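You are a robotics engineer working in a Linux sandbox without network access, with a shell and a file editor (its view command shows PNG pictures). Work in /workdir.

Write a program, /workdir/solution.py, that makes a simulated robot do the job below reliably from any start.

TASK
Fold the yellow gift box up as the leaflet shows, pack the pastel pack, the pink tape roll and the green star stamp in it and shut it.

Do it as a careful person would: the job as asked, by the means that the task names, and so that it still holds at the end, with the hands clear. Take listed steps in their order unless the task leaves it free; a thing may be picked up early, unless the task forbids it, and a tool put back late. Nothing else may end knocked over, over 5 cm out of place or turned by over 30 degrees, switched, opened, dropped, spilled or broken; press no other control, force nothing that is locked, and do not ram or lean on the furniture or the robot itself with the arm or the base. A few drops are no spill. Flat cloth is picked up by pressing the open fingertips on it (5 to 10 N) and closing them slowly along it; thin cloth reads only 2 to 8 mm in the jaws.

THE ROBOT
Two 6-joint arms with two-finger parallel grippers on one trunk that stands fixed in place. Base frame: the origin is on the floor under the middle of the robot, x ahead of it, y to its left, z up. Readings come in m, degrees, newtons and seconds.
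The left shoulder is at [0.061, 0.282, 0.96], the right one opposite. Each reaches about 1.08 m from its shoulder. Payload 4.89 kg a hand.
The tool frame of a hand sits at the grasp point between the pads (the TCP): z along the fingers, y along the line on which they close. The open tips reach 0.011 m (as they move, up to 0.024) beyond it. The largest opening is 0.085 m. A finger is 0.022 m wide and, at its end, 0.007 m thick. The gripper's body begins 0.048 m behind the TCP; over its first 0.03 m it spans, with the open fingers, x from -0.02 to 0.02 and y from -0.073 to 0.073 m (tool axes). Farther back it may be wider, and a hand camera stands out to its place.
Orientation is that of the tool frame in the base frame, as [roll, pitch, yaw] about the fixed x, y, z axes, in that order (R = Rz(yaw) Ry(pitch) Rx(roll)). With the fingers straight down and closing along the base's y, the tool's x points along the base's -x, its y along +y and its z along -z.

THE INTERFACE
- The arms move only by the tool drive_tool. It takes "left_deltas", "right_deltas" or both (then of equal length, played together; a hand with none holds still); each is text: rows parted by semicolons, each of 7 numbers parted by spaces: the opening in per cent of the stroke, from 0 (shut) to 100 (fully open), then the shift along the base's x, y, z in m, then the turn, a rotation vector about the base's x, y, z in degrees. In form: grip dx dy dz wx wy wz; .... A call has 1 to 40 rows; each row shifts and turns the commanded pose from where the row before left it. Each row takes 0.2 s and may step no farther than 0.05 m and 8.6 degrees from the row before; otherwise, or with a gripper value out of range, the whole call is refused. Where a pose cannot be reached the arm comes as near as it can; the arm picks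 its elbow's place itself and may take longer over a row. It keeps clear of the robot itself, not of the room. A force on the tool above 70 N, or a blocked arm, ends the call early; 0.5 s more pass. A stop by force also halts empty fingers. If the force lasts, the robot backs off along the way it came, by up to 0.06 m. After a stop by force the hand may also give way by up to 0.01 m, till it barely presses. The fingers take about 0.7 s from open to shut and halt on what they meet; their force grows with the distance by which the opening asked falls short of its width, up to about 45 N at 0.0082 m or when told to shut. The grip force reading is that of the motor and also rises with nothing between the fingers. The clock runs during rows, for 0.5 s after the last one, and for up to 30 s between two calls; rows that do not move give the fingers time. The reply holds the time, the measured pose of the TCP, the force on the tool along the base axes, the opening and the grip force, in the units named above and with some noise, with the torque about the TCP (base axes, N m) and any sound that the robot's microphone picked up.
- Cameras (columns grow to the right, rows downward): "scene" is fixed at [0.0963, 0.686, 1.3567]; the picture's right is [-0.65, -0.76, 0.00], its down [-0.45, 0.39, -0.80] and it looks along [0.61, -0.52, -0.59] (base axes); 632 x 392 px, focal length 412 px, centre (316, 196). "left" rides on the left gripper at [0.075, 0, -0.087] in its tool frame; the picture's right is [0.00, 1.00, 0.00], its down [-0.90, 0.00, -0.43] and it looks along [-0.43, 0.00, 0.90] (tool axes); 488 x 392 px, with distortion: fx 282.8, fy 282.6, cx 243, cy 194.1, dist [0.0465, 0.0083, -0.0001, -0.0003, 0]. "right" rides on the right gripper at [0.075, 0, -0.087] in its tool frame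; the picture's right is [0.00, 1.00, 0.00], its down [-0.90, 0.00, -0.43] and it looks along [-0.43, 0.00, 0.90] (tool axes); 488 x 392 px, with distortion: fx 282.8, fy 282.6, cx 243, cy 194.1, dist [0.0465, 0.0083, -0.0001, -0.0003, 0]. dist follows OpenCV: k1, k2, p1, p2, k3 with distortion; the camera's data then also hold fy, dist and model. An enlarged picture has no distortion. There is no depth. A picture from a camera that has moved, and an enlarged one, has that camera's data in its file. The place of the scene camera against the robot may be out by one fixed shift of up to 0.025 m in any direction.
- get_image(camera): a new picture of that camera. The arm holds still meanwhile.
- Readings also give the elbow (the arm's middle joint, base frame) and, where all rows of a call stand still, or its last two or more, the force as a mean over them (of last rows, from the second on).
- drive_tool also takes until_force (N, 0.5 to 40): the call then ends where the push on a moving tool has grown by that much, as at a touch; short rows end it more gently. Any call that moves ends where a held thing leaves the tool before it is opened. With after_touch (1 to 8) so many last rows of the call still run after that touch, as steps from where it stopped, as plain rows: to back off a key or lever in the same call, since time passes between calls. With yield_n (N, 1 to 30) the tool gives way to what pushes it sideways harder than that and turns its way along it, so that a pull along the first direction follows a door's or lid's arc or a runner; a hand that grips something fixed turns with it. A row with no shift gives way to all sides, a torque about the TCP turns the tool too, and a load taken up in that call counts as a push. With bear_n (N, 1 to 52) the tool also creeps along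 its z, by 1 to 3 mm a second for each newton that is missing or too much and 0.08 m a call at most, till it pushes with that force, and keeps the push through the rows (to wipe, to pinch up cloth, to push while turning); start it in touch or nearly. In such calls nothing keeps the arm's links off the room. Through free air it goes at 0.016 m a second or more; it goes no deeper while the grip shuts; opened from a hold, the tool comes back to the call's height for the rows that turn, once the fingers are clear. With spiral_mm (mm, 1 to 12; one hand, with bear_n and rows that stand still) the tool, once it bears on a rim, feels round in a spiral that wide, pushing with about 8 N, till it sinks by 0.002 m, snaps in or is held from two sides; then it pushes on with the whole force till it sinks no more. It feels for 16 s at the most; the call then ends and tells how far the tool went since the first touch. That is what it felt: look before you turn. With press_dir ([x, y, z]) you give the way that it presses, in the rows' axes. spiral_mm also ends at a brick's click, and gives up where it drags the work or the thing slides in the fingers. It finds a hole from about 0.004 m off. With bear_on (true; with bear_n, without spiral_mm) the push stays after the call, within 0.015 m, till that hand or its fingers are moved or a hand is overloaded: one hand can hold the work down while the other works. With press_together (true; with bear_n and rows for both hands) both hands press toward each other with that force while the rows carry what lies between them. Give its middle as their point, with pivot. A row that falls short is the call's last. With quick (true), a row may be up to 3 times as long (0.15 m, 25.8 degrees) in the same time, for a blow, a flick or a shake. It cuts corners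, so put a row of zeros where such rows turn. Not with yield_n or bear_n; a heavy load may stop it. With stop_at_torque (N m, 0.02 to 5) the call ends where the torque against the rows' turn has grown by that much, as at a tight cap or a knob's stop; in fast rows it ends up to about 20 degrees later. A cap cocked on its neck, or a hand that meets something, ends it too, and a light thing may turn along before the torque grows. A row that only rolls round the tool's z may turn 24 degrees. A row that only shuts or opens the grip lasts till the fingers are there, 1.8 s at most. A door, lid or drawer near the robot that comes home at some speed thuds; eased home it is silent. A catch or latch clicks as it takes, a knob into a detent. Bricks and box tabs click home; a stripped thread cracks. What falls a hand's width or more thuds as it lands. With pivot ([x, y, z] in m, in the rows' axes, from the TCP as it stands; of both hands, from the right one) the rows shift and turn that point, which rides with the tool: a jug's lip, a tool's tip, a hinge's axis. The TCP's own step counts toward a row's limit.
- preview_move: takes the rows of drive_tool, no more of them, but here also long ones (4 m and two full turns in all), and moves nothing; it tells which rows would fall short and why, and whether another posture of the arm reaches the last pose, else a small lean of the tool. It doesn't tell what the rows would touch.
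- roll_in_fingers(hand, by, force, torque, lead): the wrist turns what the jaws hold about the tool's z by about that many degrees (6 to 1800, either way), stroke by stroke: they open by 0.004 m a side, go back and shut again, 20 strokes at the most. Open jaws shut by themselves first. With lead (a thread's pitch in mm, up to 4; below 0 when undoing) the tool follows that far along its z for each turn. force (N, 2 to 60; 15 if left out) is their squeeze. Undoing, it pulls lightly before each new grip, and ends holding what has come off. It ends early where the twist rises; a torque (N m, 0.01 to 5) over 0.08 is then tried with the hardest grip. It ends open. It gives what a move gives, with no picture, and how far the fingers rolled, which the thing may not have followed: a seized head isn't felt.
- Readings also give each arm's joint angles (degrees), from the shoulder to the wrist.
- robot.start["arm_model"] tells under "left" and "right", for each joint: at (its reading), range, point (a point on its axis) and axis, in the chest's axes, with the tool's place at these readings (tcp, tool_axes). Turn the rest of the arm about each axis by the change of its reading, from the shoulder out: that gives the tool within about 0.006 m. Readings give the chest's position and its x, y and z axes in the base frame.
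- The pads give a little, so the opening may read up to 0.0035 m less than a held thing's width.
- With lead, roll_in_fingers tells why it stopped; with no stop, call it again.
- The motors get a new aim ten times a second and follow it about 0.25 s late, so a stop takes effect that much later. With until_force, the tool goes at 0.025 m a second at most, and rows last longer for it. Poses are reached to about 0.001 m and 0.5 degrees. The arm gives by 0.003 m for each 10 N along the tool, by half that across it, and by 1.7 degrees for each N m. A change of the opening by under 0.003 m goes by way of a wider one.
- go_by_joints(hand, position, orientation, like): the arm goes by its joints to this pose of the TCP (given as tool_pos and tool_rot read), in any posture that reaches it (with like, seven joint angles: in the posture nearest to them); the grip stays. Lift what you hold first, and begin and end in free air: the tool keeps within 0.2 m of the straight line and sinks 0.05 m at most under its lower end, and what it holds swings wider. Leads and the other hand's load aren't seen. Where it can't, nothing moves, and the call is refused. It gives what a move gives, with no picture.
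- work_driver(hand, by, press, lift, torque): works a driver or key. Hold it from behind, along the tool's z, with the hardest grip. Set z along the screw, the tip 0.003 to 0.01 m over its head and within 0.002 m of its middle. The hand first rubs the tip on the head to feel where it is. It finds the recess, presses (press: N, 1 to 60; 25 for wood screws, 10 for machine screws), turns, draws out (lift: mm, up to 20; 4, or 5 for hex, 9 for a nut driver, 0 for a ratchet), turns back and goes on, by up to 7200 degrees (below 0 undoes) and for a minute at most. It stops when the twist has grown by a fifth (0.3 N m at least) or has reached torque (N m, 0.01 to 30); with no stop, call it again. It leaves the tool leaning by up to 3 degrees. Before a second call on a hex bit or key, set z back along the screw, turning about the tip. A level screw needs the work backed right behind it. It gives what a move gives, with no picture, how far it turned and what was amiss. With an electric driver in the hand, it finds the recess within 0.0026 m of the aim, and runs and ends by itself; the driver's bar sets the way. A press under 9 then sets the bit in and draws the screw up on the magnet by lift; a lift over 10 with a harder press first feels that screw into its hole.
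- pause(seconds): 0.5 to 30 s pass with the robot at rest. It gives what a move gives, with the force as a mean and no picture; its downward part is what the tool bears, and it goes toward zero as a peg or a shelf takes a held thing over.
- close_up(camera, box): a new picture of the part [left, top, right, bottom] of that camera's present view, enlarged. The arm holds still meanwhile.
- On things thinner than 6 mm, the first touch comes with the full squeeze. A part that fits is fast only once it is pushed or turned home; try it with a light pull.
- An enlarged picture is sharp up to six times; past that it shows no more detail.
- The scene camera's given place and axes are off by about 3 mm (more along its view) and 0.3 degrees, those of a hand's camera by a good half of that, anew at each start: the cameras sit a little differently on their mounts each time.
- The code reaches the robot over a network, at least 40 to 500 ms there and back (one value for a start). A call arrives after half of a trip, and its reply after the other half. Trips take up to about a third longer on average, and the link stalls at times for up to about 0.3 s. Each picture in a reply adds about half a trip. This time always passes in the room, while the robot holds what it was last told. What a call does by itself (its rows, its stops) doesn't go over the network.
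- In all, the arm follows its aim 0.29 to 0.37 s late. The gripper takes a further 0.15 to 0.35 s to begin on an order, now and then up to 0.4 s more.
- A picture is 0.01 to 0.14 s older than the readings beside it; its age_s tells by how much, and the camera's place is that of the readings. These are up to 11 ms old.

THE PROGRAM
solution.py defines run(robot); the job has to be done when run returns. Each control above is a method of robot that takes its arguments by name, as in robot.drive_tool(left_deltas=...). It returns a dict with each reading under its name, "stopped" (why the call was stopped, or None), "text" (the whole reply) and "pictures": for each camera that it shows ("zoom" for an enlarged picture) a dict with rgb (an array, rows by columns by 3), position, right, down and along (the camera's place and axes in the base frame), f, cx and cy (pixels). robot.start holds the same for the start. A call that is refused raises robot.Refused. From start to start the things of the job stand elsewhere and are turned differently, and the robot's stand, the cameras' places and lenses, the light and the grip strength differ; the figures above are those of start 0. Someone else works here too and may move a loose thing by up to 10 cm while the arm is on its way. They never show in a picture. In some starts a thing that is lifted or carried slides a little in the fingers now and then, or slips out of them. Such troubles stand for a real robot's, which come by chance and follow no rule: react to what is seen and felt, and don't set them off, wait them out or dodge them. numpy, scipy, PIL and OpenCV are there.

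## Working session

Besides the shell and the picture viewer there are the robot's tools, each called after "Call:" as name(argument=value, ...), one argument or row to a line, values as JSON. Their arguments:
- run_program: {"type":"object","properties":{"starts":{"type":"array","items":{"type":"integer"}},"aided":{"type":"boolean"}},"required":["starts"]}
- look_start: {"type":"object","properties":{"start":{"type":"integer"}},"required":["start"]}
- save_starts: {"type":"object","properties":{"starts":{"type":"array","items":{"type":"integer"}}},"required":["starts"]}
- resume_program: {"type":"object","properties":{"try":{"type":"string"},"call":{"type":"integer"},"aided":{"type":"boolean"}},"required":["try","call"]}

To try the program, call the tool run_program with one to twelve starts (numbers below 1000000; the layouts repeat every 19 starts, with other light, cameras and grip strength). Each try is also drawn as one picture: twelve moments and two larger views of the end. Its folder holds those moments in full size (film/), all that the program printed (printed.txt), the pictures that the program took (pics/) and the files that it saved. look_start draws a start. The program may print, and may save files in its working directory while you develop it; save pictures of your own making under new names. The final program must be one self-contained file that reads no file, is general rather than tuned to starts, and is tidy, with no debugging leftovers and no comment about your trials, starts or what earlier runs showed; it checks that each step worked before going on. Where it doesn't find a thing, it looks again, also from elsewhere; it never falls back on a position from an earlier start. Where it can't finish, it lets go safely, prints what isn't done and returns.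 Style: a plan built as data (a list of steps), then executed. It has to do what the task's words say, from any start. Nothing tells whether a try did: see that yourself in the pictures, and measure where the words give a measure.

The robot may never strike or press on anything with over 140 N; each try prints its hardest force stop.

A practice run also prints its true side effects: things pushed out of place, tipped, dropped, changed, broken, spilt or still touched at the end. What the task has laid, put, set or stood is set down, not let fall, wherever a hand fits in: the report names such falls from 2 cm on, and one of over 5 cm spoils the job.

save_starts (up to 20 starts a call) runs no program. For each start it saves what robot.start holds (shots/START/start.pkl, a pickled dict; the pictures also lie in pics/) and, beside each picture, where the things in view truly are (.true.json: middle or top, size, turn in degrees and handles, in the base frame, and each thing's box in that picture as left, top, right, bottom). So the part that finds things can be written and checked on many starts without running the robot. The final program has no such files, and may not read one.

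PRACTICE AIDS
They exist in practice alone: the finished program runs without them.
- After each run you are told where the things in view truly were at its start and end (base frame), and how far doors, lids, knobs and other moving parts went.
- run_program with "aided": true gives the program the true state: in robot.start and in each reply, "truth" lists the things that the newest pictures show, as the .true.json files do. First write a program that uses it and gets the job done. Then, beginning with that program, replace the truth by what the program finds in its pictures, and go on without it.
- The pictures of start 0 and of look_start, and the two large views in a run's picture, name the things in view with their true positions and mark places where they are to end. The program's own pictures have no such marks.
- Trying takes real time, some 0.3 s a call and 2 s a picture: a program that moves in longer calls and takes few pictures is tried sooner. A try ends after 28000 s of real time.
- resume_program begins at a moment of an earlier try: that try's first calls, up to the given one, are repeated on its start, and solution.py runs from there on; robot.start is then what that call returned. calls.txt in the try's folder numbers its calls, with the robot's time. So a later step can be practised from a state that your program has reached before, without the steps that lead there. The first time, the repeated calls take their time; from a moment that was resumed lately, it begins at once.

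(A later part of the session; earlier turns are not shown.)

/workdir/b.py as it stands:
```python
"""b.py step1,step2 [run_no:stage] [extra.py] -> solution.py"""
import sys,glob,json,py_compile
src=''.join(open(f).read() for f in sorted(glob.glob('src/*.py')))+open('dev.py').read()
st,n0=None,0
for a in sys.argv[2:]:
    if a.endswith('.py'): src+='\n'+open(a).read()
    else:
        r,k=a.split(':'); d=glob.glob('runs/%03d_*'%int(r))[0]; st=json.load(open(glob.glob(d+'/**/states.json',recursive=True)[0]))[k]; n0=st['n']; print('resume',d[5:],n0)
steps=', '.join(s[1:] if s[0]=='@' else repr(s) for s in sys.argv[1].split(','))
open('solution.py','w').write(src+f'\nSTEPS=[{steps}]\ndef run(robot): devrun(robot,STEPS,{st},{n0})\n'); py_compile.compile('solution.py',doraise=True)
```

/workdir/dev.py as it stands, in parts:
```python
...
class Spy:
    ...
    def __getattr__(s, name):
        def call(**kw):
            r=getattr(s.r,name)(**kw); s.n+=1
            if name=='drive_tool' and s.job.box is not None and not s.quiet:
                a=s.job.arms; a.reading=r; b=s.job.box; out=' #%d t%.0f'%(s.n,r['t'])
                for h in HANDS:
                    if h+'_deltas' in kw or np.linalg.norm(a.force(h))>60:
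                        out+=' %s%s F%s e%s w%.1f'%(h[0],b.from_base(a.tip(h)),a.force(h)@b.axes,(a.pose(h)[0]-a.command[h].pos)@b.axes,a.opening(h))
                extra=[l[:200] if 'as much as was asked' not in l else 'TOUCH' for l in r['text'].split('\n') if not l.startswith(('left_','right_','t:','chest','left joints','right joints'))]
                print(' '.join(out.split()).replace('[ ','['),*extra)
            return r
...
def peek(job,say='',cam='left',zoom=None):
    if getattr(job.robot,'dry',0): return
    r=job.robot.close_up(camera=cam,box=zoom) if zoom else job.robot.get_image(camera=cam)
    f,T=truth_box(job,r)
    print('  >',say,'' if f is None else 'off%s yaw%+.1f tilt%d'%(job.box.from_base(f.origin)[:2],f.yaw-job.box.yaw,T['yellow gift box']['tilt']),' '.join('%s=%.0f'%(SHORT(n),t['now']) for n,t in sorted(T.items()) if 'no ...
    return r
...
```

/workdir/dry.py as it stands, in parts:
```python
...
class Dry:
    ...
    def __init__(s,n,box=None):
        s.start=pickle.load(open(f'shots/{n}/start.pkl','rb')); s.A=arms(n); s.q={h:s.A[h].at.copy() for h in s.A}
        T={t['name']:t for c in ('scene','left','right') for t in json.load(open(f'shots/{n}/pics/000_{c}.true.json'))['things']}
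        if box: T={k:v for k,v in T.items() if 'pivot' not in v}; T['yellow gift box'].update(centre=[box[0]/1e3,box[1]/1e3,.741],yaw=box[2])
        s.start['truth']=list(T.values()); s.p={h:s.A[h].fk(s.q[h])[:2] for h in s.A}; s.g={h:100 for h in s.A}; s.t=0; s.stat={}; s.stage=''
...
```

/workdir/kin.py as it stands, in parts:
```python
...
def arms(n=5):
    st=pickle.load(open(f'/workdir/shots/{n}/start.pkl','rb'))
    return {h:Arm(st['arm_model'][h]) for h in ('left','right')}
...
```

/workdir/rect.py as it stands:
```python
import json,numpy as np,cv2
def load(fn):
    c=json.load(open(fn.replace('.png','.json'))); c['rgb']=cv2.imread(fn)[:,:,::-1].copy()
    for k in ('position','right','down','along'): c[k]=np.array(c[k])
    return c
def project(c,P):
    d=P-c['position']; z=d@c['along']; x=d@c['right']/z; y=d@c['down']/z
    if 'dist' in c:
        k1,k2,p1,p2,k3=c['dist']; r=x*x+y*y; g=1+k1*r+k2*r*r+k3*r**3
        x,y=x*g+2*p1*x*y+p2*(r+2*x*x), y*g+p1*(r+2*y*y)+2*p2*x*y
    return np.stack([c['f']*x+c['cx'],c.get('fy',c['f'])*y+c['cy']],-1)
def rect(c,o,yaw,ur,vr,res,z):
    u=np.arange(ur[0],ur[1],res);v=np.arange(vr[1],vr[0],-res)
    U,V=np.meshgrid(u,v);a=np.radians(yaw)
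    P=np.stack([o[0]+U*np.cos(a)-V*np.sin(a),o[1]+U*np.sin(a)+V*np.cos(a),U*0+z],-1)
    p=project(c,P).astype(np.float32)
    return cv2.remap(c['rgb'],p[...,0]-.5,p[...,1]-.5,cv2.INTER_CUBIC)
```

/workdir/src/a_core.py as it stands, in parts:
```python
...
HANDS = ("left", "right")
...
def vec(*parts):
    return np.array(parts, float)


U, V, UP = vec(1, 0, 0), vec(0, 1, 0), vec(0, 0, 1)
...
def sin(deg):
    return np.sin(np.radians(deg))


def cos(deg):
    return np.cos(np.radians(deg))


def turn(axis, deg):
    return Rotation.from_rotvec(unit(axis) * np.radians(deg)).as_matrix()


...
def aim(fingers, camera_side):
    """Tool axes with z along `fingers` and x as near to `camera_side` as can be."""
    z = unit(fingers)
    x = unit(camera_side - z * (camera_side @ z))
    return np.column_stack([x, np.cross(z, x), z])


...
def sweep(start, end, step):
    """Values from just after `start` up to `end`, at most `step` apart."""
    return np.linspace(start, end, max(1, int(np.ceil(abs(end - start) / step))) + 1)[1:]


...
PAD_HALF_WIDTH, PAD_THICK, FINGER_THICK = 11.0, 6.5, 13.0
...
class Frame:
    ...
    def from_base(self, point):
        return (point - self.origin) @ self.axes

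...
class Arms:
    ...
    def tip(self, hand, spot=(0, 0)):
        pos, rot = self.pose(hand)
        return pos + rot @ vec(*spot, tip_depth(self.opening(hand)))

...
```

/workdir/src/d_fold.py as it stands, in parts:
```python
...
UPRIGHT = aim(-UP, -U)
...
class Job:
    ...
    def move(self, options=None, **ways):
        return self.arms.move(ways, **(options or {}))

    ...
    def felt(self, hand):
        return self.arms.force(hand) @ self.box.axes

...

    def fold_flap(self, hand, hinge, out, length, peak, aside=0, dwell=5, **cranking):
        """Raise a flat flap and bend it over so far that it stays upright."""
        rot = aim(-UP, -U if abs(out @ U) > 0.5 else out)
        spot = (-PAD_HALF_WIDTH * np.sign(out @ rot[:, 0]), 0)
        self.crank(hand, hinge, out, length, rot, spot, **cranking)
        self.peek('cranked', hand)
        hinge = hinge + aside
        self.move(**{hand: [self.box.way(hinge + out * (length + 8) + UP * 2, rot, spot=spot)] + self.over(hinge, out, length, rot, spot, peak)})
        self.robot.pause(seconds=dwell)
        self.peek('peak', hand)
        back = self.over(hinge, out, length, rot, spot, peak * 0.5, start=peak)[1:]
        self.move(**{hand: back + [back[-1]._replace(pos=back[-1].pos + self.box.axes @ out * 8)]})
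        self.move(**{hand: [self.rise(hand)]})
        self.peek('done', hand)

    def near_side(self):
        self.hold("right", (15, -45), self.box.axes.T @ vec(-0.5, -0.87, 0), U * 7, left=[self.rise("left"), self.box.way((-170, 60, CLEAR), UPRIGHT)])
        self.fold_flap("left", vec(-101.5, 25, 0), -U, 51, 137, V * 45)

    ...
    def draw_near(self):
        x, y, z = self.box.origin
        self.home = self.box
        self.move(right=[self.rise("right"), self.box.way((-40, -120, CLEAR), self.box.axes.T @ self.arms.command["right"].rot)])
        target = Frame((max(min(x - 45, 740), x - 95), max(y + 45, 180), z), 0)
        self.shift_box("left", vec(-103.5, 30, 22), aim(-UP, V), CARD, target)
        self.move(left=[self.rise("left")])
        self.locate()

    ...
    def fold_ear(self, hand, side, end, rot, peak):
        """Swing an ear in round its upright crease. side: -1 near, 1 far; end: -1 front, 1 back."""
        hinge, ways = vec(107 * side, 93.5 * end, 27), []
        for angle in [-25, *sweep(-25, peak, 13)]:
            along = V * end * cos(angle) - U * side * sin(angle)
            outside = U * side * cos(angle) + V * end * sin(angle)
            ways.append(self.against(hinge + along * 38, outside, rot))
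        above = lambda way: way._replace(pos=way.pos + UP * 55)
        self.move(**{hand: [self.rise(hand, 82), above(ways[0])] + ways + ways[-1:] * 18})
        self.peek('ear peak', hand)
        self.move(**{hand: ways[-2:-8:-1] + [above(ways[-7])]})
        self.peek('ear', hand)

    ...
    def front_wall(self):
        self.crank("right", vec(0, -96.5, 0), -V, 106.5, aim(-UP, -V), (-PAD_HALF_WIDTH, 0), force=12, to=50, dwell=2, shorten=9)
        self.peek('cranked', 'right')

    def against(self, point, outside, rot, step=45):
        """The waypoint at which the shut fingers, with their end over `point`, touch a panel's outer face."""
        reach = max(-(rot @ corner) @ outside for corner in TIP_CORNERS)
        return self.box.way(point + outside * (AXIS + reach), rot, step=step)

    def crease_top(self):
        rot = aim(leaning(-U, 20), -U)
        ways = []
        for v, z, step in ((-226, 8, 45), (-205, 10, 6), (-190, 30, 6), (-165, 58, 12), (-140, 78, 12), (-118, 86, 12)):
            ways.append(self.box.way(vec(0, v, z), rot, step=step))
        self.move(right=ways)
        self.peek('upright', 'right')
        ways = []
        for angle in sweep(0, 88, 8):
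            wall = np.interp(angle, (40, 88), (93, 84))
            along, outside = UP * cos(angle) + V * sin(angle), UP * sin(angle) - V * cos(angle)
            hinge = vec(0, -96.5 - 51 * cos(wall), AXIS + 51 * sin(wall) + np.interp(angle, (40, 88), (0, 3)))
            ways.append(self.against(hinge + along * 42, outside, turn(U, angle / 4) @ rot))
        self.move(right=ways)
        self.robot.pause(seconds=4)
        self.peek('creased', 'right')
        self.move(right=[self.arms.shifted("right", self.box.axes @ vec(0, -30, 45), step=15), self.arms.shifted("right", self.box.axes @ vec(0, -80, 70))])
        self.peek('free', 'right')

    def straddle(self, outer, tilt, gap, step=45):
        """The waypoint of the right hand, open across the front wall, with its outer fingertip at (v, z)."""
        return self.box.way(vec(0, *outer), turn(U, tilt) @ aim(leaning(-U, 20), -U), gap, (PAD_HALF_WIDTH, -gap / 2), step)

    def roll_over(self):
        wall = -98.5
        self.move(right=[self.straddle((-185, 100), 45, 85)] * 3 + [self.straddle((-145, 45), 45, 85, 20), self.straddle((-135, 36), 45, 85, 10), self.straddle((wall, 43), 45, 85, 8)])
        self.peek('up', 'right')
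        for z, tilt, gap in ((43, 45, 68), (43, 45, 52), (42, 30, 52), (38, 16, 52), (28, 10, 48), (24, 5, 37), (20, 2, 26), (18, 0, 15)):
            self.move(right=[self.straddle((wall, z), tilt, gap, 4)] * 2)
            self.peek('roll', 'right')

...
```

View /workdir/tmp/m.png

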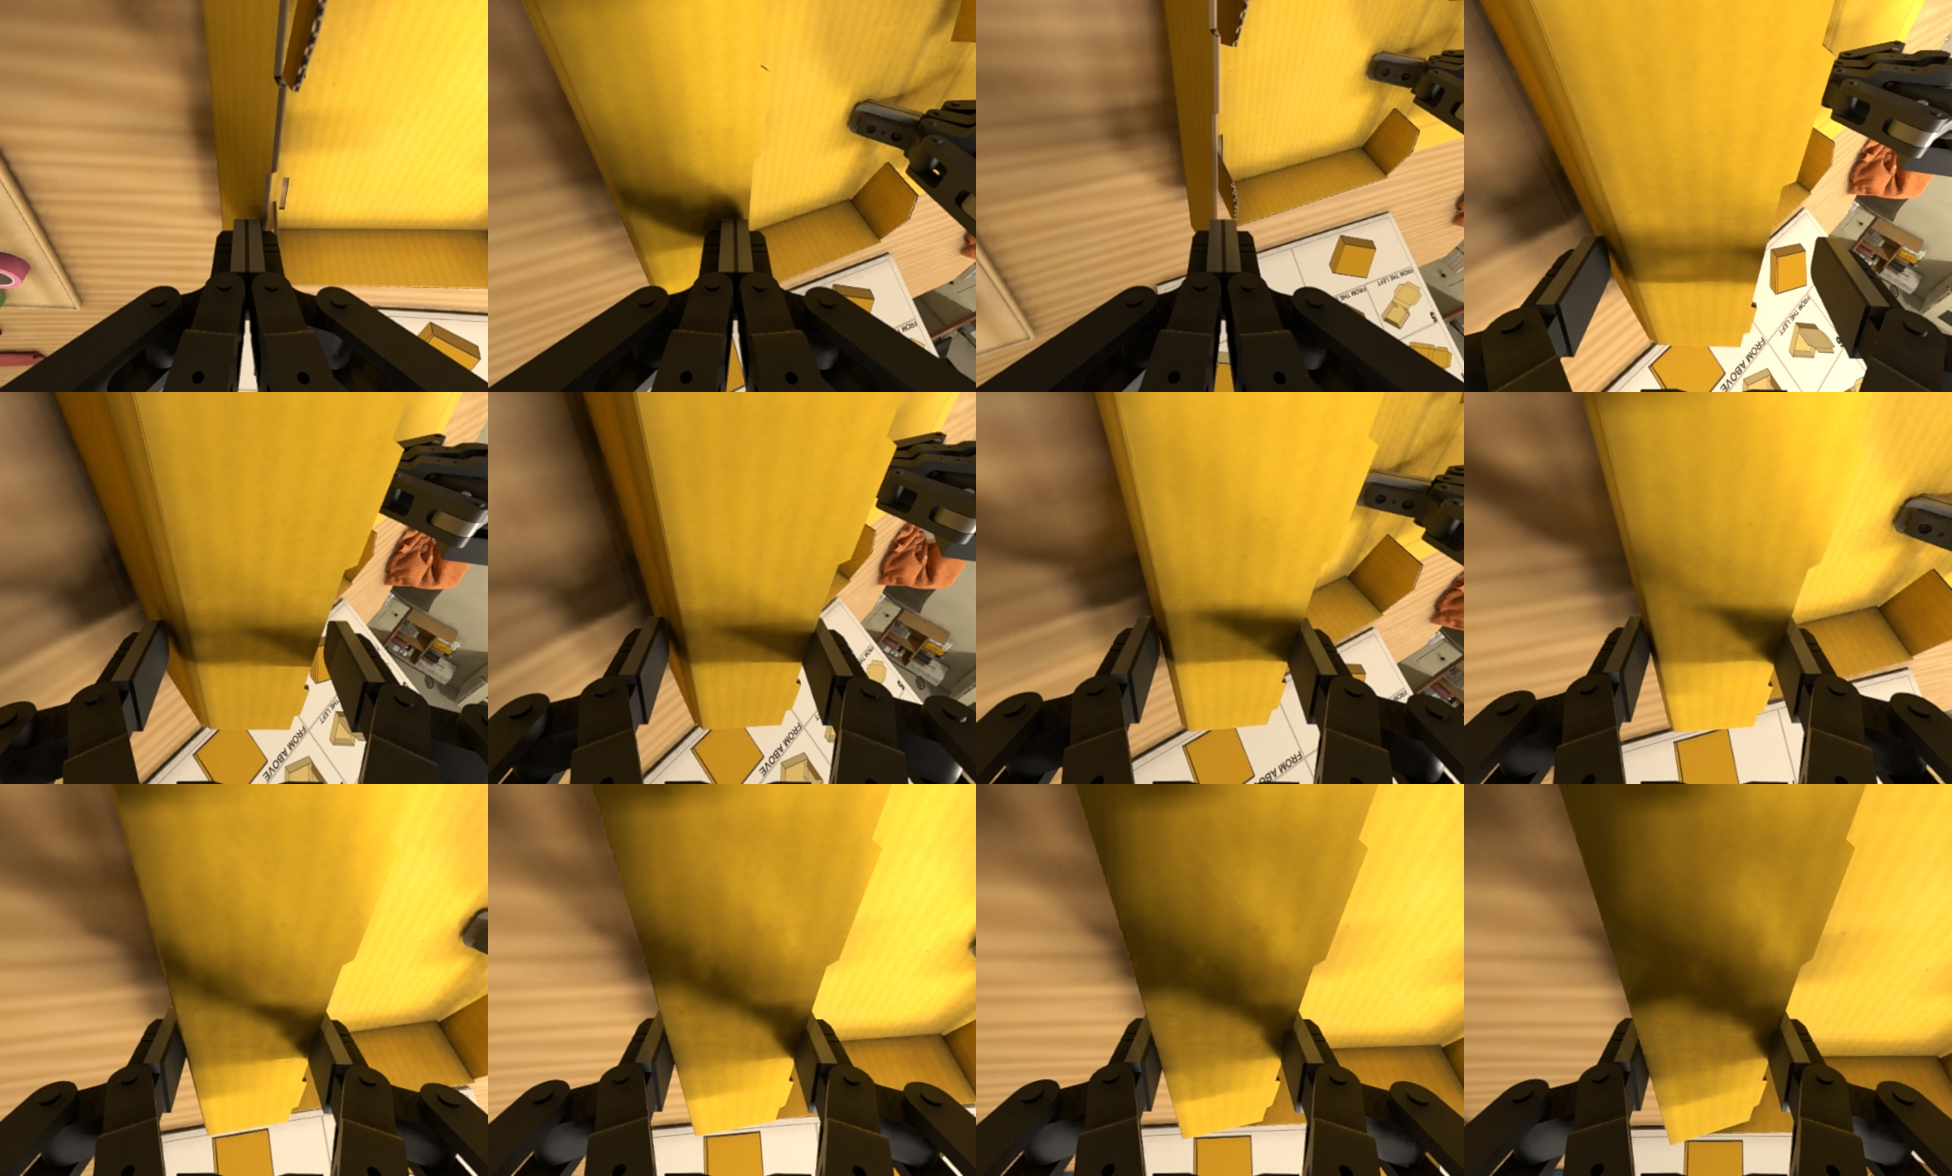

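```bash
cd /workdir
python3 - <<'E'
s=open('src/d_fold.py').read()
s=s.replace("51, 137, V","51, 160, V").replace("aside=0, dwell=5,","aside=0, dwell=6,")
s=s.replace("for angle in [-25, *sweep(-25, peak, 13)]:","for angle in [-60, *sweep(-60, peak, 14)]:").replace("vec(107 * side, 93.5 * end, 27)","vec(103 * side, 93.5 * end, 27)")
s=s.replace("vec(-103.5, 30, 22), aim(-UP, V)","vec(-102, 30, 22), aim(-UP, V)")
s=s.replace('''vec(0, -96.5, 0), -V, 106.5, aim(-UP, -V), (-PAD_HALF_WIDTH, 0), force=12, to=50, dwell=2, shorten=9)''','''vec(0, -147.5, 0), -V, 56.5, aim(-UP, -V), (-PAD_HALF_WIDTH, 0), to=45, dwell=1)''')
s=s.replace("((-226, 8, 45), (-205, 10, 6), (-190, 30, 6), (-165, 58, 12), (-140, 78, 12), (-118, 86, 12))","((-226, 4, 45), (-208, 4, 6), (-202, 16, 6), (-190, 36, 8), (-165, 64, 12), (-140, 80, 12), (-118, 86, 12))")
s=s.replace('''        for angle in sweep(0, 88, 8):
            wall = np.interp(angle, (40, 88), (93, 84))''','''        for angle in sweep(0, 112, 8):
            wall = np.interp(angle, (30, 80), (93, 87))''').replace("AXIS + 51 * sin(wall) + np.interp(angle, (40, 88), (0, 3)))","AXIS + 51 * sin(wall) + np.interp(angle, (90, 112), (0, 2.5)))").replace("turn(U, angle / 4) @ rot","turn(U, min(angle / 4, 15)) @ rot")
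s=s.replace('''(-185, 100), 45, 85)] * 3 + [self.straddle((-145, 45), 45, 85, 20), self.straddle((-135, 36), 45, 85, 10), self.straddle((wall, 43), 45, 85, 8)])''','''(-185, 100), 50, 85)] * 3 + [self.straddle((-145, 45), 50, 85, 20), self.straddle((-135, 36), 50, 85, 10), self.straddle((wall, 45), 50, 85, 8)])''')
s=s.replace("((43, 45, 68), (43, 45, 52), (42, 30, 52), (38, 16, 52), (28, 10, 48), (24, 5, 37), (20, 2, 26), (18, 0, 15))","((45, 50, 46), (44, 30, 46), (38, 12, 46), (26, 8, 42), (22, 4, 32), (19, 0, 20))")
open('src/d_fold.py','w').write(s)
s=open('dev.py').read()
s=s.replace("            if name=='drive_tool' and s.job.box is not None and not s.quiet:","            if name=='drive_tool' and s.job.box is not None and not s.quiet:\n                big=any(np.linalg.norm(r[h+'_contact_force'])>1.8 for h in HANDS if h+'_deltas' in kw)")
s=s.replace("                print(' '.join(out.split())","                if big or extra: print(' '.join(out.split())")
open('dev.py','w').write(s)
E
python3 b.py near_side,draw_near,far_side,back_ears,front_ears,front_wall,crease_top,roll_over,pinch && python3 dry.py
```

```text
               0        1        5        7        8        9        12       16       x        x        x       
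near_side       36/37    65/39    59/79    38/40    66/79    27/57    52/60    46/48    66/18    34/60    26/91   (8, 4) w2 69 t 33
draw_near       58/40    84/41    78/80    59/43    88/80    51/59    71/61    66/50    87/22    56/61    52/92   (8, 7) w2 67 t 14
far_side        70/43    71/42    71/67    71/39    71/30    71/68    71/66    70/29    71/41    71/27    71/64   (8, 8) w2 67 t 34
back_ears       46/57    46/57    47/80    44/56    39/53    51/79    52/79    40/52    47/55    39/51    45/78   (8, 7) w2 80 t 25
front_ears      85/2  !  85/2  !  86/62    83/22    79/45    89/41    90/38    80/41    86/2  !  80/44    83/70   (8, 8) w2 60 t 37 ('right', [29.0, 90.0, 2.0, 114.0, 86.0, -9.0])
front_wall     166/44   165/45   166/79   164/53   160/67   169/63   169/61   160/64   166/36   160/66   164/86   (8, 8) w2 80 t 12
crease_top      70/44    70/45    70/79    70/55    70/71    70/61    70/59    70/68    70/36    71/70    71/87   (8, 8) w2 67 t 18
roll_over       64/38    64/39    64/76    64/50    64/67    64/56    64/53    64/64    64/27    65/66    65/84   (8, 8) w2 51 t 17
pinch           68/36    68/37    68/74    68/48    69/66    68/54    69/52    68/62    68/25    69/65    69/83   (8, 11) w2 66 t 5
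```

Call:
run_program(
  starts=[5],
  aided=true,
)

```text
start 5: the program ran to its end; ended at 96 s after 36 calls; force stops 1, the hardest at 70 N; side effects: gift box is still touched; gift box right back ear is still touched; picture: runs/019_start5/film.png
truly, at the start (base frame, m): yellow gift box middle [0.68, 0.185, 0.741], turned 0.0 degrees; pastel pack middle [0.695, -0.135, 0.754], turned 87.0 degrees; yellow gift box inside top [0.68, 0.187, 0.743], turned 0.0 degrees; pink tape roll middle [0.787, -0.13, 0.754], turned 81.0 degrees; green star stamp middle [0.843, -0.177, 0.755], turned 69.0 degrees; yellow gift box left side middle [0.553, 0.186, 0.741], turned to 0.0 degrees (shut 90.0, open 0.0); yellow gift box left back ear middle [0.553, 0.307, 0.741], turned to 0.0 degrees (shut 90.0, open 0.0); yellow gift box back wall middle [0.68, 0.308, 0.741], turned to -0.0 degrees (shut 90.0, open 0.0); wooden board middle [0.759, -0.145, 0.745], turned 81.0 degrees; yellow gift box left front ear middle [0.553, 0.063, 0.741], turned to -0.0 degrees (shut 90.0, open 0.0); yellow gift box front wall middle [0.68, 0.063, 0.741], turned to -0.0 degrees (shut 90.0, open 0.0); yellow gift box left lid wing middle [0.563, 0.428, 0.741], turned to 0.0 degrees (shut 90.0, open 0.0); yellow gift box lid middle [0.68, 0.425, 0.741], turned to 0.0 degrees (shut 90.0, open 0.0); yellow gift box right side middle [0.807, 0.185, 0.741], turned to 0.0 degrees (shut 90.0, open 0.0); yellow gift box right back ear middle [0.807, 0.307, 0.741], turned to 0.0 degrees (shut 90.0, open 0.0); yellow gift box wall top middle [0.68, 0.034, 0.741], turned to -0.0 degrees (shut 90.0, open 0.0)
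truly, at the end (base frame, m): yellow gift box middle [0.634, 0.229, 0.741], turned 1.0 degrees; pastel pack middle [0.695, -0.135, 0.754], turned 87.0 degrees; yellow gift box inside top [0.634, 0.23, 0.743], turned 1.0 degrees; pink tape roll middle [0.787, -0.13, 0.754], turned 81.0 degrees; green star stamp middle [0.843, -0.177, 0.755], turned 69.0 degrees; yellow gift box right back ear middle [0.71, 0.339, 0.767], turned to 55.5 degrees (shut 90.0, open 0.0); yellow gift box front wall middle [0.636, 0.106, 0.742], turned to 0.6 degrees (shut 90.0, open 0.0); yellow gift box left side middle [0.532, 0.227, 0.767], turned to 89.7 degrees (shut 90.0, open 0.0); yellow gift box back wall middle [0.632, 0.351, 0.741], turned to 0.0 degrees (shut 90.0, open 0.0); yellow gift box wall top middle [0.636, 0.078, 0.742], turned to -0.0 degrees (shut 90.0, open 0.0); yellow gift box right side middle [0.735, 0.23, 0.767], turned to 90.4 degrees (shut 90.0, open 0.0); yellow gift box right lid wing middle [0.747, 0.473, 0.742], turned to 0.1 degrees (shut 90.0, open 0.0); yellow gift box inner wall middle [0.637, 0.049, 0.742], turned to -0.0 degrees (shut 90.0, open 0.0); yellow gift box lid middle [0.63, 0.468, 0.742], turned to -0.0 degrees (shut 90.0, open 0.0); yellow gift box right front ear middle [0.752, 0.112, 0.767], turned to -30.0 degrees (shut 90.0, open 0.0); yellow gift box left back ear middle [0.514, 0.344, 0.767], turned to -34.4 degrees (shut 90.0, open 0.0)
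truly, parts that move: yellow gift box left side turns from 90 (shut) to 0 (open) degrees: 0 at the start, 0 to 156.3 on the way, 89.7 at the end; yellow gift box left back ear turns from 90 (shut) to 0 (open) degrees: 0 at the start, -63.8 to 0.1 on the way, -34.4 at the end; yellow gift box back wall turns from 90 (shut) to 0 (open) degrees: -0 at the start, -0.1 to 0.1 on the way, 0 at the end; yellow gift box left front ear turns from 90 (shut) to 0 (open) degrees: -0 at the start, -63.9 to -0 on the way, -34.4 at the end; yellow gift box front wall turns from 90 (shut) to 0 (open) degrees: -0 at the start, -0 to 0.6 on the way, 0.6 at the end; yellow gift box left lid wing turns from 90 (shut) to 0 (open) degrees: 0 at the start, 0 to 0 on the way, 0 at the end; yellow gift box lid turns from 90 (shut) to 0 (open) degrees: 0 at the start, -0.1 to 0 on the way, -0 at the end; yellow gift box right side turns from 90 (shut) to 0 (open) degrees: 0 at the start, 0 to 154.6 on the way, 90.4 at the end
== near_side #0 rt0
#1 t7 l[-170. 60.3 109.8] F[-0.1 0.6 0.2] e[0. 0.3 -0.2] w0.0 r[17.8 -40.3 3.4] F[6.8 2.1 26.8] e[4.1 1.7 16.3] w0.0
#2 t9 r[17.7 -40.3 3.3] F[1.9 -1.7 37.5] e[4.1 0.9 22.5] w0.0
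#3 t10 r[17.7 -40.4 3.3] F[3.7 0.2 39.1] e[5.5 1.4 23.6] w0.0
#4 t14 l[-163.3 25.1 0. ] F[-17.1 0.4 10.5] e[-5.7 0.1 2.5] w0.0
#5 t17 l[-153.9 25.1 30.3] F[-17.7 1. 6.4] e[-6.5 0.1 0. ] w0.0
  > top off[-0.2  0. ] yaw-0.3 tilt0 ls=36
  > cranked off[-0.2  0. ] yaw-0.3 tilt0 ls=14
#9 t26 l[-77. 69.9 23.8] F[-16.2 -0.1 21.6] e[-3.4 -0.1 6.8] w0.0
  > peak off[-0.2  0. ] yaw-0.3 tilt0 lbe=-64 lfe=-64 ls=156
  > done off[-0.2  0. ] yaw-0.3 tilt0 lbe=-34 lfe=-34 ls=92
== draw_near #14 rt76
  locate [636. 230.] -0.3 [0.8 0. ]
== far_side #21 rt92
#23 t62 r[-15.5 -40.6 3.3] F[-3.6 2.2 31.5] e[0.5 2.3 16.3] w0.0
#24 t63 r[-15.5 -40.7 3.4] F[-7.3 -0.4 37.8] e[-0.5 1.6 20.3] w0.0
#25 t68 l[163.4 -0.5 0.1] F[18.4 -1.2 1.1] e[5.6 -0.5 2.6] w0.1
#26 t70 l[151.4 0.1 33.5] F[14.9 -2.1 6.1] e[4.1 0.2 3.3] w0.1
  > top off[ 0.1 -0. ] yaw+0.3 tilt0 ls=90 rs=41
#28 t73 l[171.9 0.4 0.6] F[1.3 -0.4 1.2] e[0.4 0.4 -1.4] w0.1
  > cranked off[ 0.1 -0. ] yaw+0.3 tilt0 rs=17
#30 t80 l[78.6 64.7 25.7] F[10.3 1.2 16.9] e[4.8 -0.3 8.7] w0.1
  > peak off[ 0.1 -0. ] yaw+0.3 tilt0 rbe=-58 rfe=-58 rs=155
  > done off[ 0.1 -0. ] yaw+0.3 tilt0 rbe=-30 rfe=-30 rs=91
== back_ears #35 rt151
#36 t96 l[78.3 124.9 29. ] F[-0.7 0.1 0.9] e[7.8 55.6 2. ] w0.1 stops so far: 1, the hardest at 70 N stopped in row 17 (right hand): the force on the tool passed its limit at 70 N (the readings are from after the stop); the commanded pose is now the measured one
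TROUBLE stopped in row 17 (right hand): the force on the tool passed its limit at 70 N (the readings are from after the stop); the commanded pose is now the measured one
```

View /workdir/runs/019_start5/film.png

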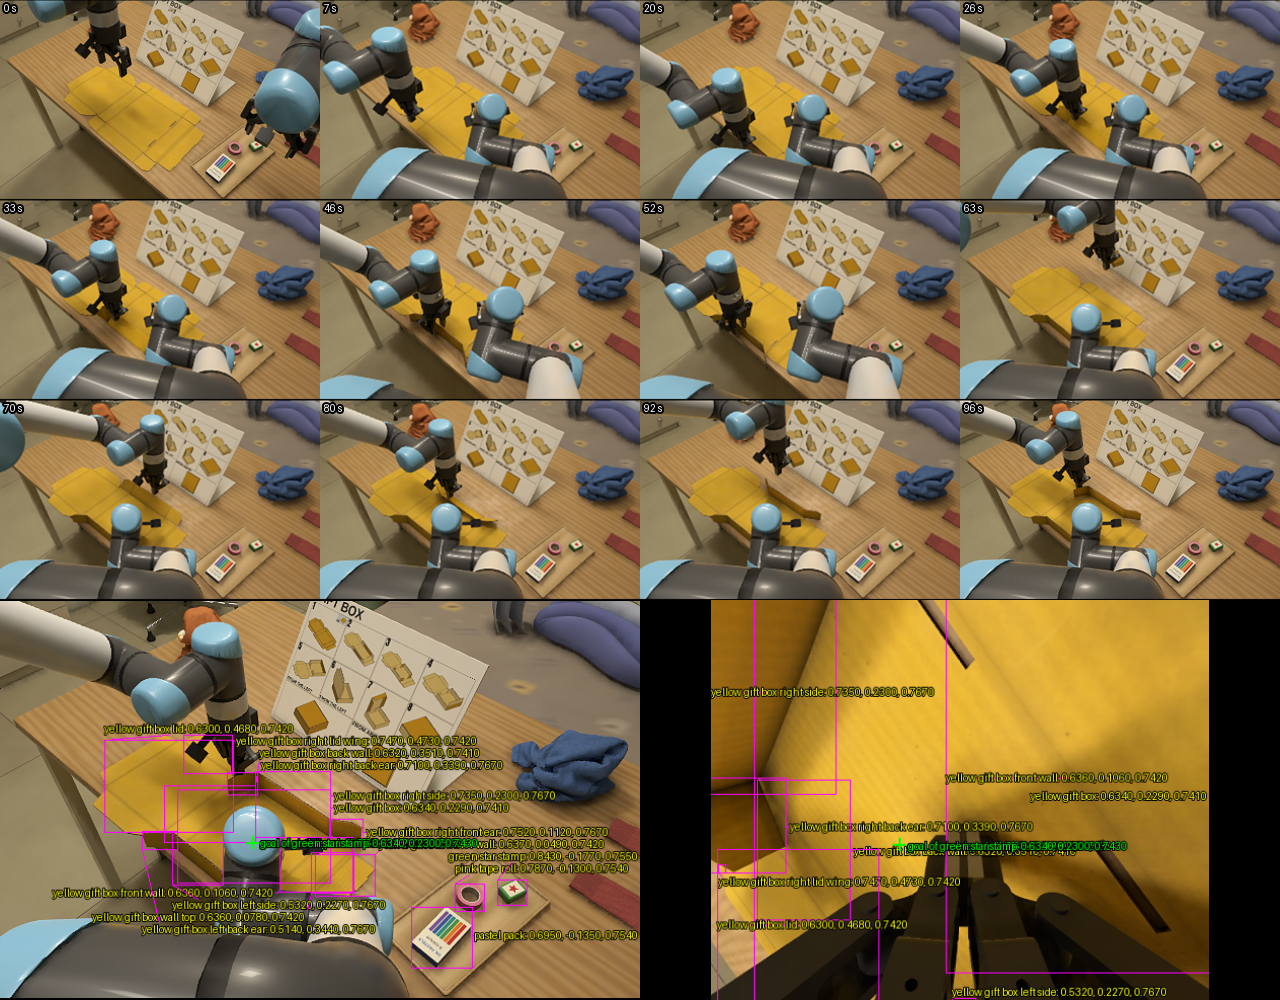

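```bash
cd /workdir && cat > ex/x.py <<'E'
def exp(job):
    side,end,rot=1,1,UPRIGHT
    hinge=vec(103*side,93.5*end,27); ways=[]
    for angle in [-60,*sweep(-60,148,14)]:
        along = V * end * cos(angle) - U * side * sin(angle)
        outside = U * side * cos(angle) + V * end * sin(angle)
        ways.append(job.against(hinge+along*38,outside,rot))
    job.move(left=[ways[0]._replace(pos=ways[0].pos+UP*55)]+ways[:5])
    for w in ways[5:]:
        job.move(left=[w]); print(job.felt('left'),job.felt('right'),job.box.from_base(job.arms.tip('right')),job.box.from_base(job.arms.tip('left')))
        if np.linalg.norm(job.felt('left'))>10: job.peek('jam'); job.peek('jam','right'); break
    job.peek()
E
python3 b.py @exp ex/x.py 19:back_ears
```

```text
resume 019_start5 35
```

Call:
resume_program(
  try="019_start5",
  call=35,
  aided=true,
)

```text
start 5: the program ran to its end; ended at 106 s after 13 calls; force stops 0; side effects: gift box is still touched; gift box right back ear is still touched; picture: runs/020_start5/film.png
truly, at the start (base frame, m): yellow gift box middle [0.68, 0.185, 0.741], turned 0.0 degrees; pastel pack middle [0.695, -0.135, 0.754], turned 87.0 degrees; yellow gift box inside top [0.68, 0.187, 0.743], turned 0.0 degrees; pink tape roll middle [0.787, -0.13, 0.754], turned 81.0 degrees; green star stamp middle [0.843, -0.177, 0.755], turned 69.0 degrees; yellow gift box left side middle [0.553, 0.186, 0.741], turned to 0.0 degrees (shut 90.0, open 0.0); yellow gift box left back ear middle [0.553, 0.307, 0.741], turned to 0.0 degrees (shut 90.0, open 0.0); yellow gift box back wall middle [0.68, 0.308, 0.741], turned to -0.0 degrees (shut 90.0, open 0.0); wooden board middle [0.759, -0.145, 0.745], turned 81.0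 degrees; yellow gift box left front ear middle [0.553, 0.063, 0.741], turned to -0.0 degrees (shut 90.0, open 0.0); yellow gift box front wall middle [0.68, 0.063, 0.741], turned to -0.0 degrees (shut 90.0, open 0.0); yellow gift box left lid wing middle [0.563, 0.428, 0.741], turned to 0.0 degrees (shut 90.0, open 0.0); yellow gift box lid middle [0.68, 0.425, 0.741], turned to 0.0 degrees (shut 90.0, open 0.0); yellow gift box right side middle [0.807, 0.185, 0.741], turned to 0.0 degrees (shut 90.0, open 0.0); yellow gift box right back ear middle [0.807, 0.307, 0.741], turned to 0.0 degrees (shut 90.0, open 0.0); yellow gift box wall top middle [0.68, 0.034, 0.741], turned to -0.0 degrees (shut 90.0, open 0.0)
truly, at the end (base frame, m): yellow gift box middle [0.635, 0.23, 0.741], turned 0.0 degrees; pastel pack middle [0.695, -0.135, 0.754], turned 87.0 degrees; yellow gift box inside top [0.635, 0.232, 0.743], turned 0.0 degrees; pink tape roll middle [0.787, -0.13, 0.754], turned 81.0 degrees; green star stamp middle [0.843, -0.177, 0.755], turned 69.0 degrees; yellow gift box right back ear middle [0.723, 0.299, 0.768], turned to 148.2 degrees (shut 90.0, open 0.0); yellow gift box right side middle [0.739, 0.231, 0.767], turned to 86.4 degrees (shut 90.0, open 0.0); yellow gift box front wall middle [0.636, 0.108, 0.742], turned to 0.0 degrees (shut 90.0, open 0.0); yellow gift box left side middle [0.534, 0.23, 0.767], turned to 89.8 degrees (shut 90.0, open 0.0); yellow gift box back wall middle [0.635, 0.353, 0.741], turned to 0.0 degrees (shut 90.0, open 0.0); yellow gift box wall top middle [0.636, 0.079, 0.742], turned to -0.0 degrees (shut 90.0, open 0.0); yellow gift box inner wall middle [0.636, 0.051, 0.742], turned to -0.0 degrees (shut 90.0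, open 0.0); yellow gift box right front ear middle [0.754, 0.112, 0.766], turned to -30.5 degrees (shut 90.0, open 0.0); yellow gift box right lid wing middle [0.752, 0.473, 0.742], turned to 0.2 degrees (shut 90.0, open 0.0); yellow gift box lid middle [0.635, 0.47, 0.742], turned to -0.0 degrees (shut 90.0, open 0.0); yellow gift box left back ear middle [0.519, 0.348, 0.767], turned to -31.8 degrees (shut 90.0, open 0.0)
truly, parts that move: yellow gift box left side turns from 90 (shut) to 0 (open) degrees: 0 at the start, 0 to 155.2 on the way, 89.8 at the end; yellow gift box left back ear turns from 90 (shut) to 0 (open) degrees: 0 at the start, -60 to 0.1 on the way, -31.8 at the end; yellow gift box back wall turns from 90 (shut) to 0 (open) degrees: -0 at the start, -0 to 0.1 on the way, 0 at the end; yellow gift box left front ear turns from 90 (shut) to 0 (open) degrees: -0 at the start, -60 to -0 on the way, -31.8 at the end; yellow gift box front wall turns from 90 (shut) to 0 (open) degrees: -0 at the start, -0 to -0 on the way, 0 at the end; yellow gift box left lid wing turns from 90 (shut) to 0 (open) degrees: 0 at the start, 0 to 0 on the way, 0 at the end; yellow gift box lid turns from 90 (shut) to 0 (open) degrees: 0 at the start, -0.1 to 0 on the way, -0 at the end; yellow gift box right side turns from 90 (shut) to 0 (open) degrees: 0 at the start, 0 to 155 on the way, 86.4 at the end
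== exp #35 rt0
[ 0.1  0.3 -0.5] [-6.9 -2.8 37.1] [-14.9 -40.8   3.4] [110.2 133.3  26.3]
[-0.  1.  0.] [-6.3 -2.9 37.1] [-14.8 -40.8   3.4] [102.  134.3  25.4]
[ 0.9  0.  -0.3] [-7.2 -1.7 36.5] [-14.8 -40.8   3.4] [ 92.5 133.4  25.5]
[0.9 1.4 0. ] [-5.7 -1.7 36.8] [-14.8 -40.7   3.4] [ 84.4 129.5  25.9]
#41 t98 l[76.6 124.6 25.7] F[2.3 1.8 -0.5] e[0.9 -0.1 -1.3] w0.0
[ 2.3  1.8 -0.5] [-5.4 -1.9 36.9] [-14.8 -40.7   3.4] [ 76.6 124.6  25.7]
[ 0.7  0.3 -0.6] [-6.  -0.9 39. ] [-14.8 -40.7   3.4] [ 68.2 116.   25.6]
#43 t101 l[64.4 106.2 26.4] F[0.7 1.9 0.4] e[-0. -0.4 -0.6] w0.0
[0.7 1.9 0.4] [-5.7 -2.9 37.9] [-14.7 -40.7   3.4] [ 64.4 106.2  26.4]
[ 0.3  1.3 -0.1] [-5.8 -1.9 37.1] [-14.7 -40.7   3.4] [61.6 97.6 26. ]
[0.3 1.1 0. ] [-5.5 -2.4 36.7] [-14.7 -40.7   3.4] [62.4 88.8 25.8]
[-0.5  1.5 -0.2] [-5.6 -1.8 36.9] [-14.7 -40.7   3.4] [64.2 78.3 26.1]
[-0.4  1.   0.3] [-6.  -1.4 37.9] [-14.6 -40.7   3.4] [70.1 68.7 26. ]
  >  off[-0.9 -0. ] yaw+0.6 tilt0 lfe=-32 ls=90 rbe=148 rfe=-30 rs=86
```

```bash
cd /workdir && cat > tmp/lay.py <<'E'
import json,numpy as np,cv2,sys
sys.path.insert(0,'.')
from rect import *
tiles=[]
for n in range(19):
    T={t['name']:t for c in ('scene','left','right') for t in json.load(open(f'shots/{n}/pics/000_{c}.true.json'))['things']}
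    b=T['yellow gift box']; c=np.array(b['centre'])
    print(n,np.round(c[:2]*1e3),b['yaw'],[(k,[round(x*1e3) for x in t['centre'][:2]]) for k,t in T.items() if 'centre' in t and 'gift' not in k and t['centre'][1]>c[1]])
    cam=load(f'shots/{n}/pics/000_scene.png')
    im=rect(cam,(0,0),0,(.45,1.15),(-.5,.95),.003,.741)[:,:,::-1].copy()
    P=lambda x,y:(int((x-.45)/.003),int((.95-y)/.003))
    cv2.circle(im,P(*c[:2]),3,(0,0,255),-1)
    for x in (.6,.8,1.0): cv2.line(im,P(x,.95),P(x,.92),(255,255,255),1)
    for y in (-.2,0,.2,.4,.6,.8): cv2.line(im,P(.45,y),P(.48,y),(255,255,255),1)
    cv2.putText(im,str(n),(5,470),0,.7,(255,255,255),2); tiles.append(im)
tiles+= [tiles[0]*0]*2
cv2.imwrite('tmp/m.png',np.vstack([np.hstack(tiles[i:i+7]) for i in (0,7,14)]))
E
python3 tmp/lay.py
```

```text
0 [778. 266.] 19.0 []
1 [802. 263.] -6.0 []
2 [780. 273.] -10.0 []
3 [801. 128.] -10.0 []
4 [764. 204.] -5.0 []
5 [680. 185.] 0.0 []
6 [774. 257.] -18.0 []
7 [807. 219.] 17.0 []
8 [782.  51.] -19.0 []
9 [691. 272.] 26.0 []
10 [719. 244.] 4.0 []
11 [821. 201.] 1.0 []
12 [691. 284.] 6.0 []
13 [695. 188.] 1.0 []
14 [787. 127.] -1.0 []
15 [816. 216.] 2.0 []
16 [834. 148.] 10.0 []
17 [755. 103.] 2.0 []
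18 [740. 196.] -17.0 []
```

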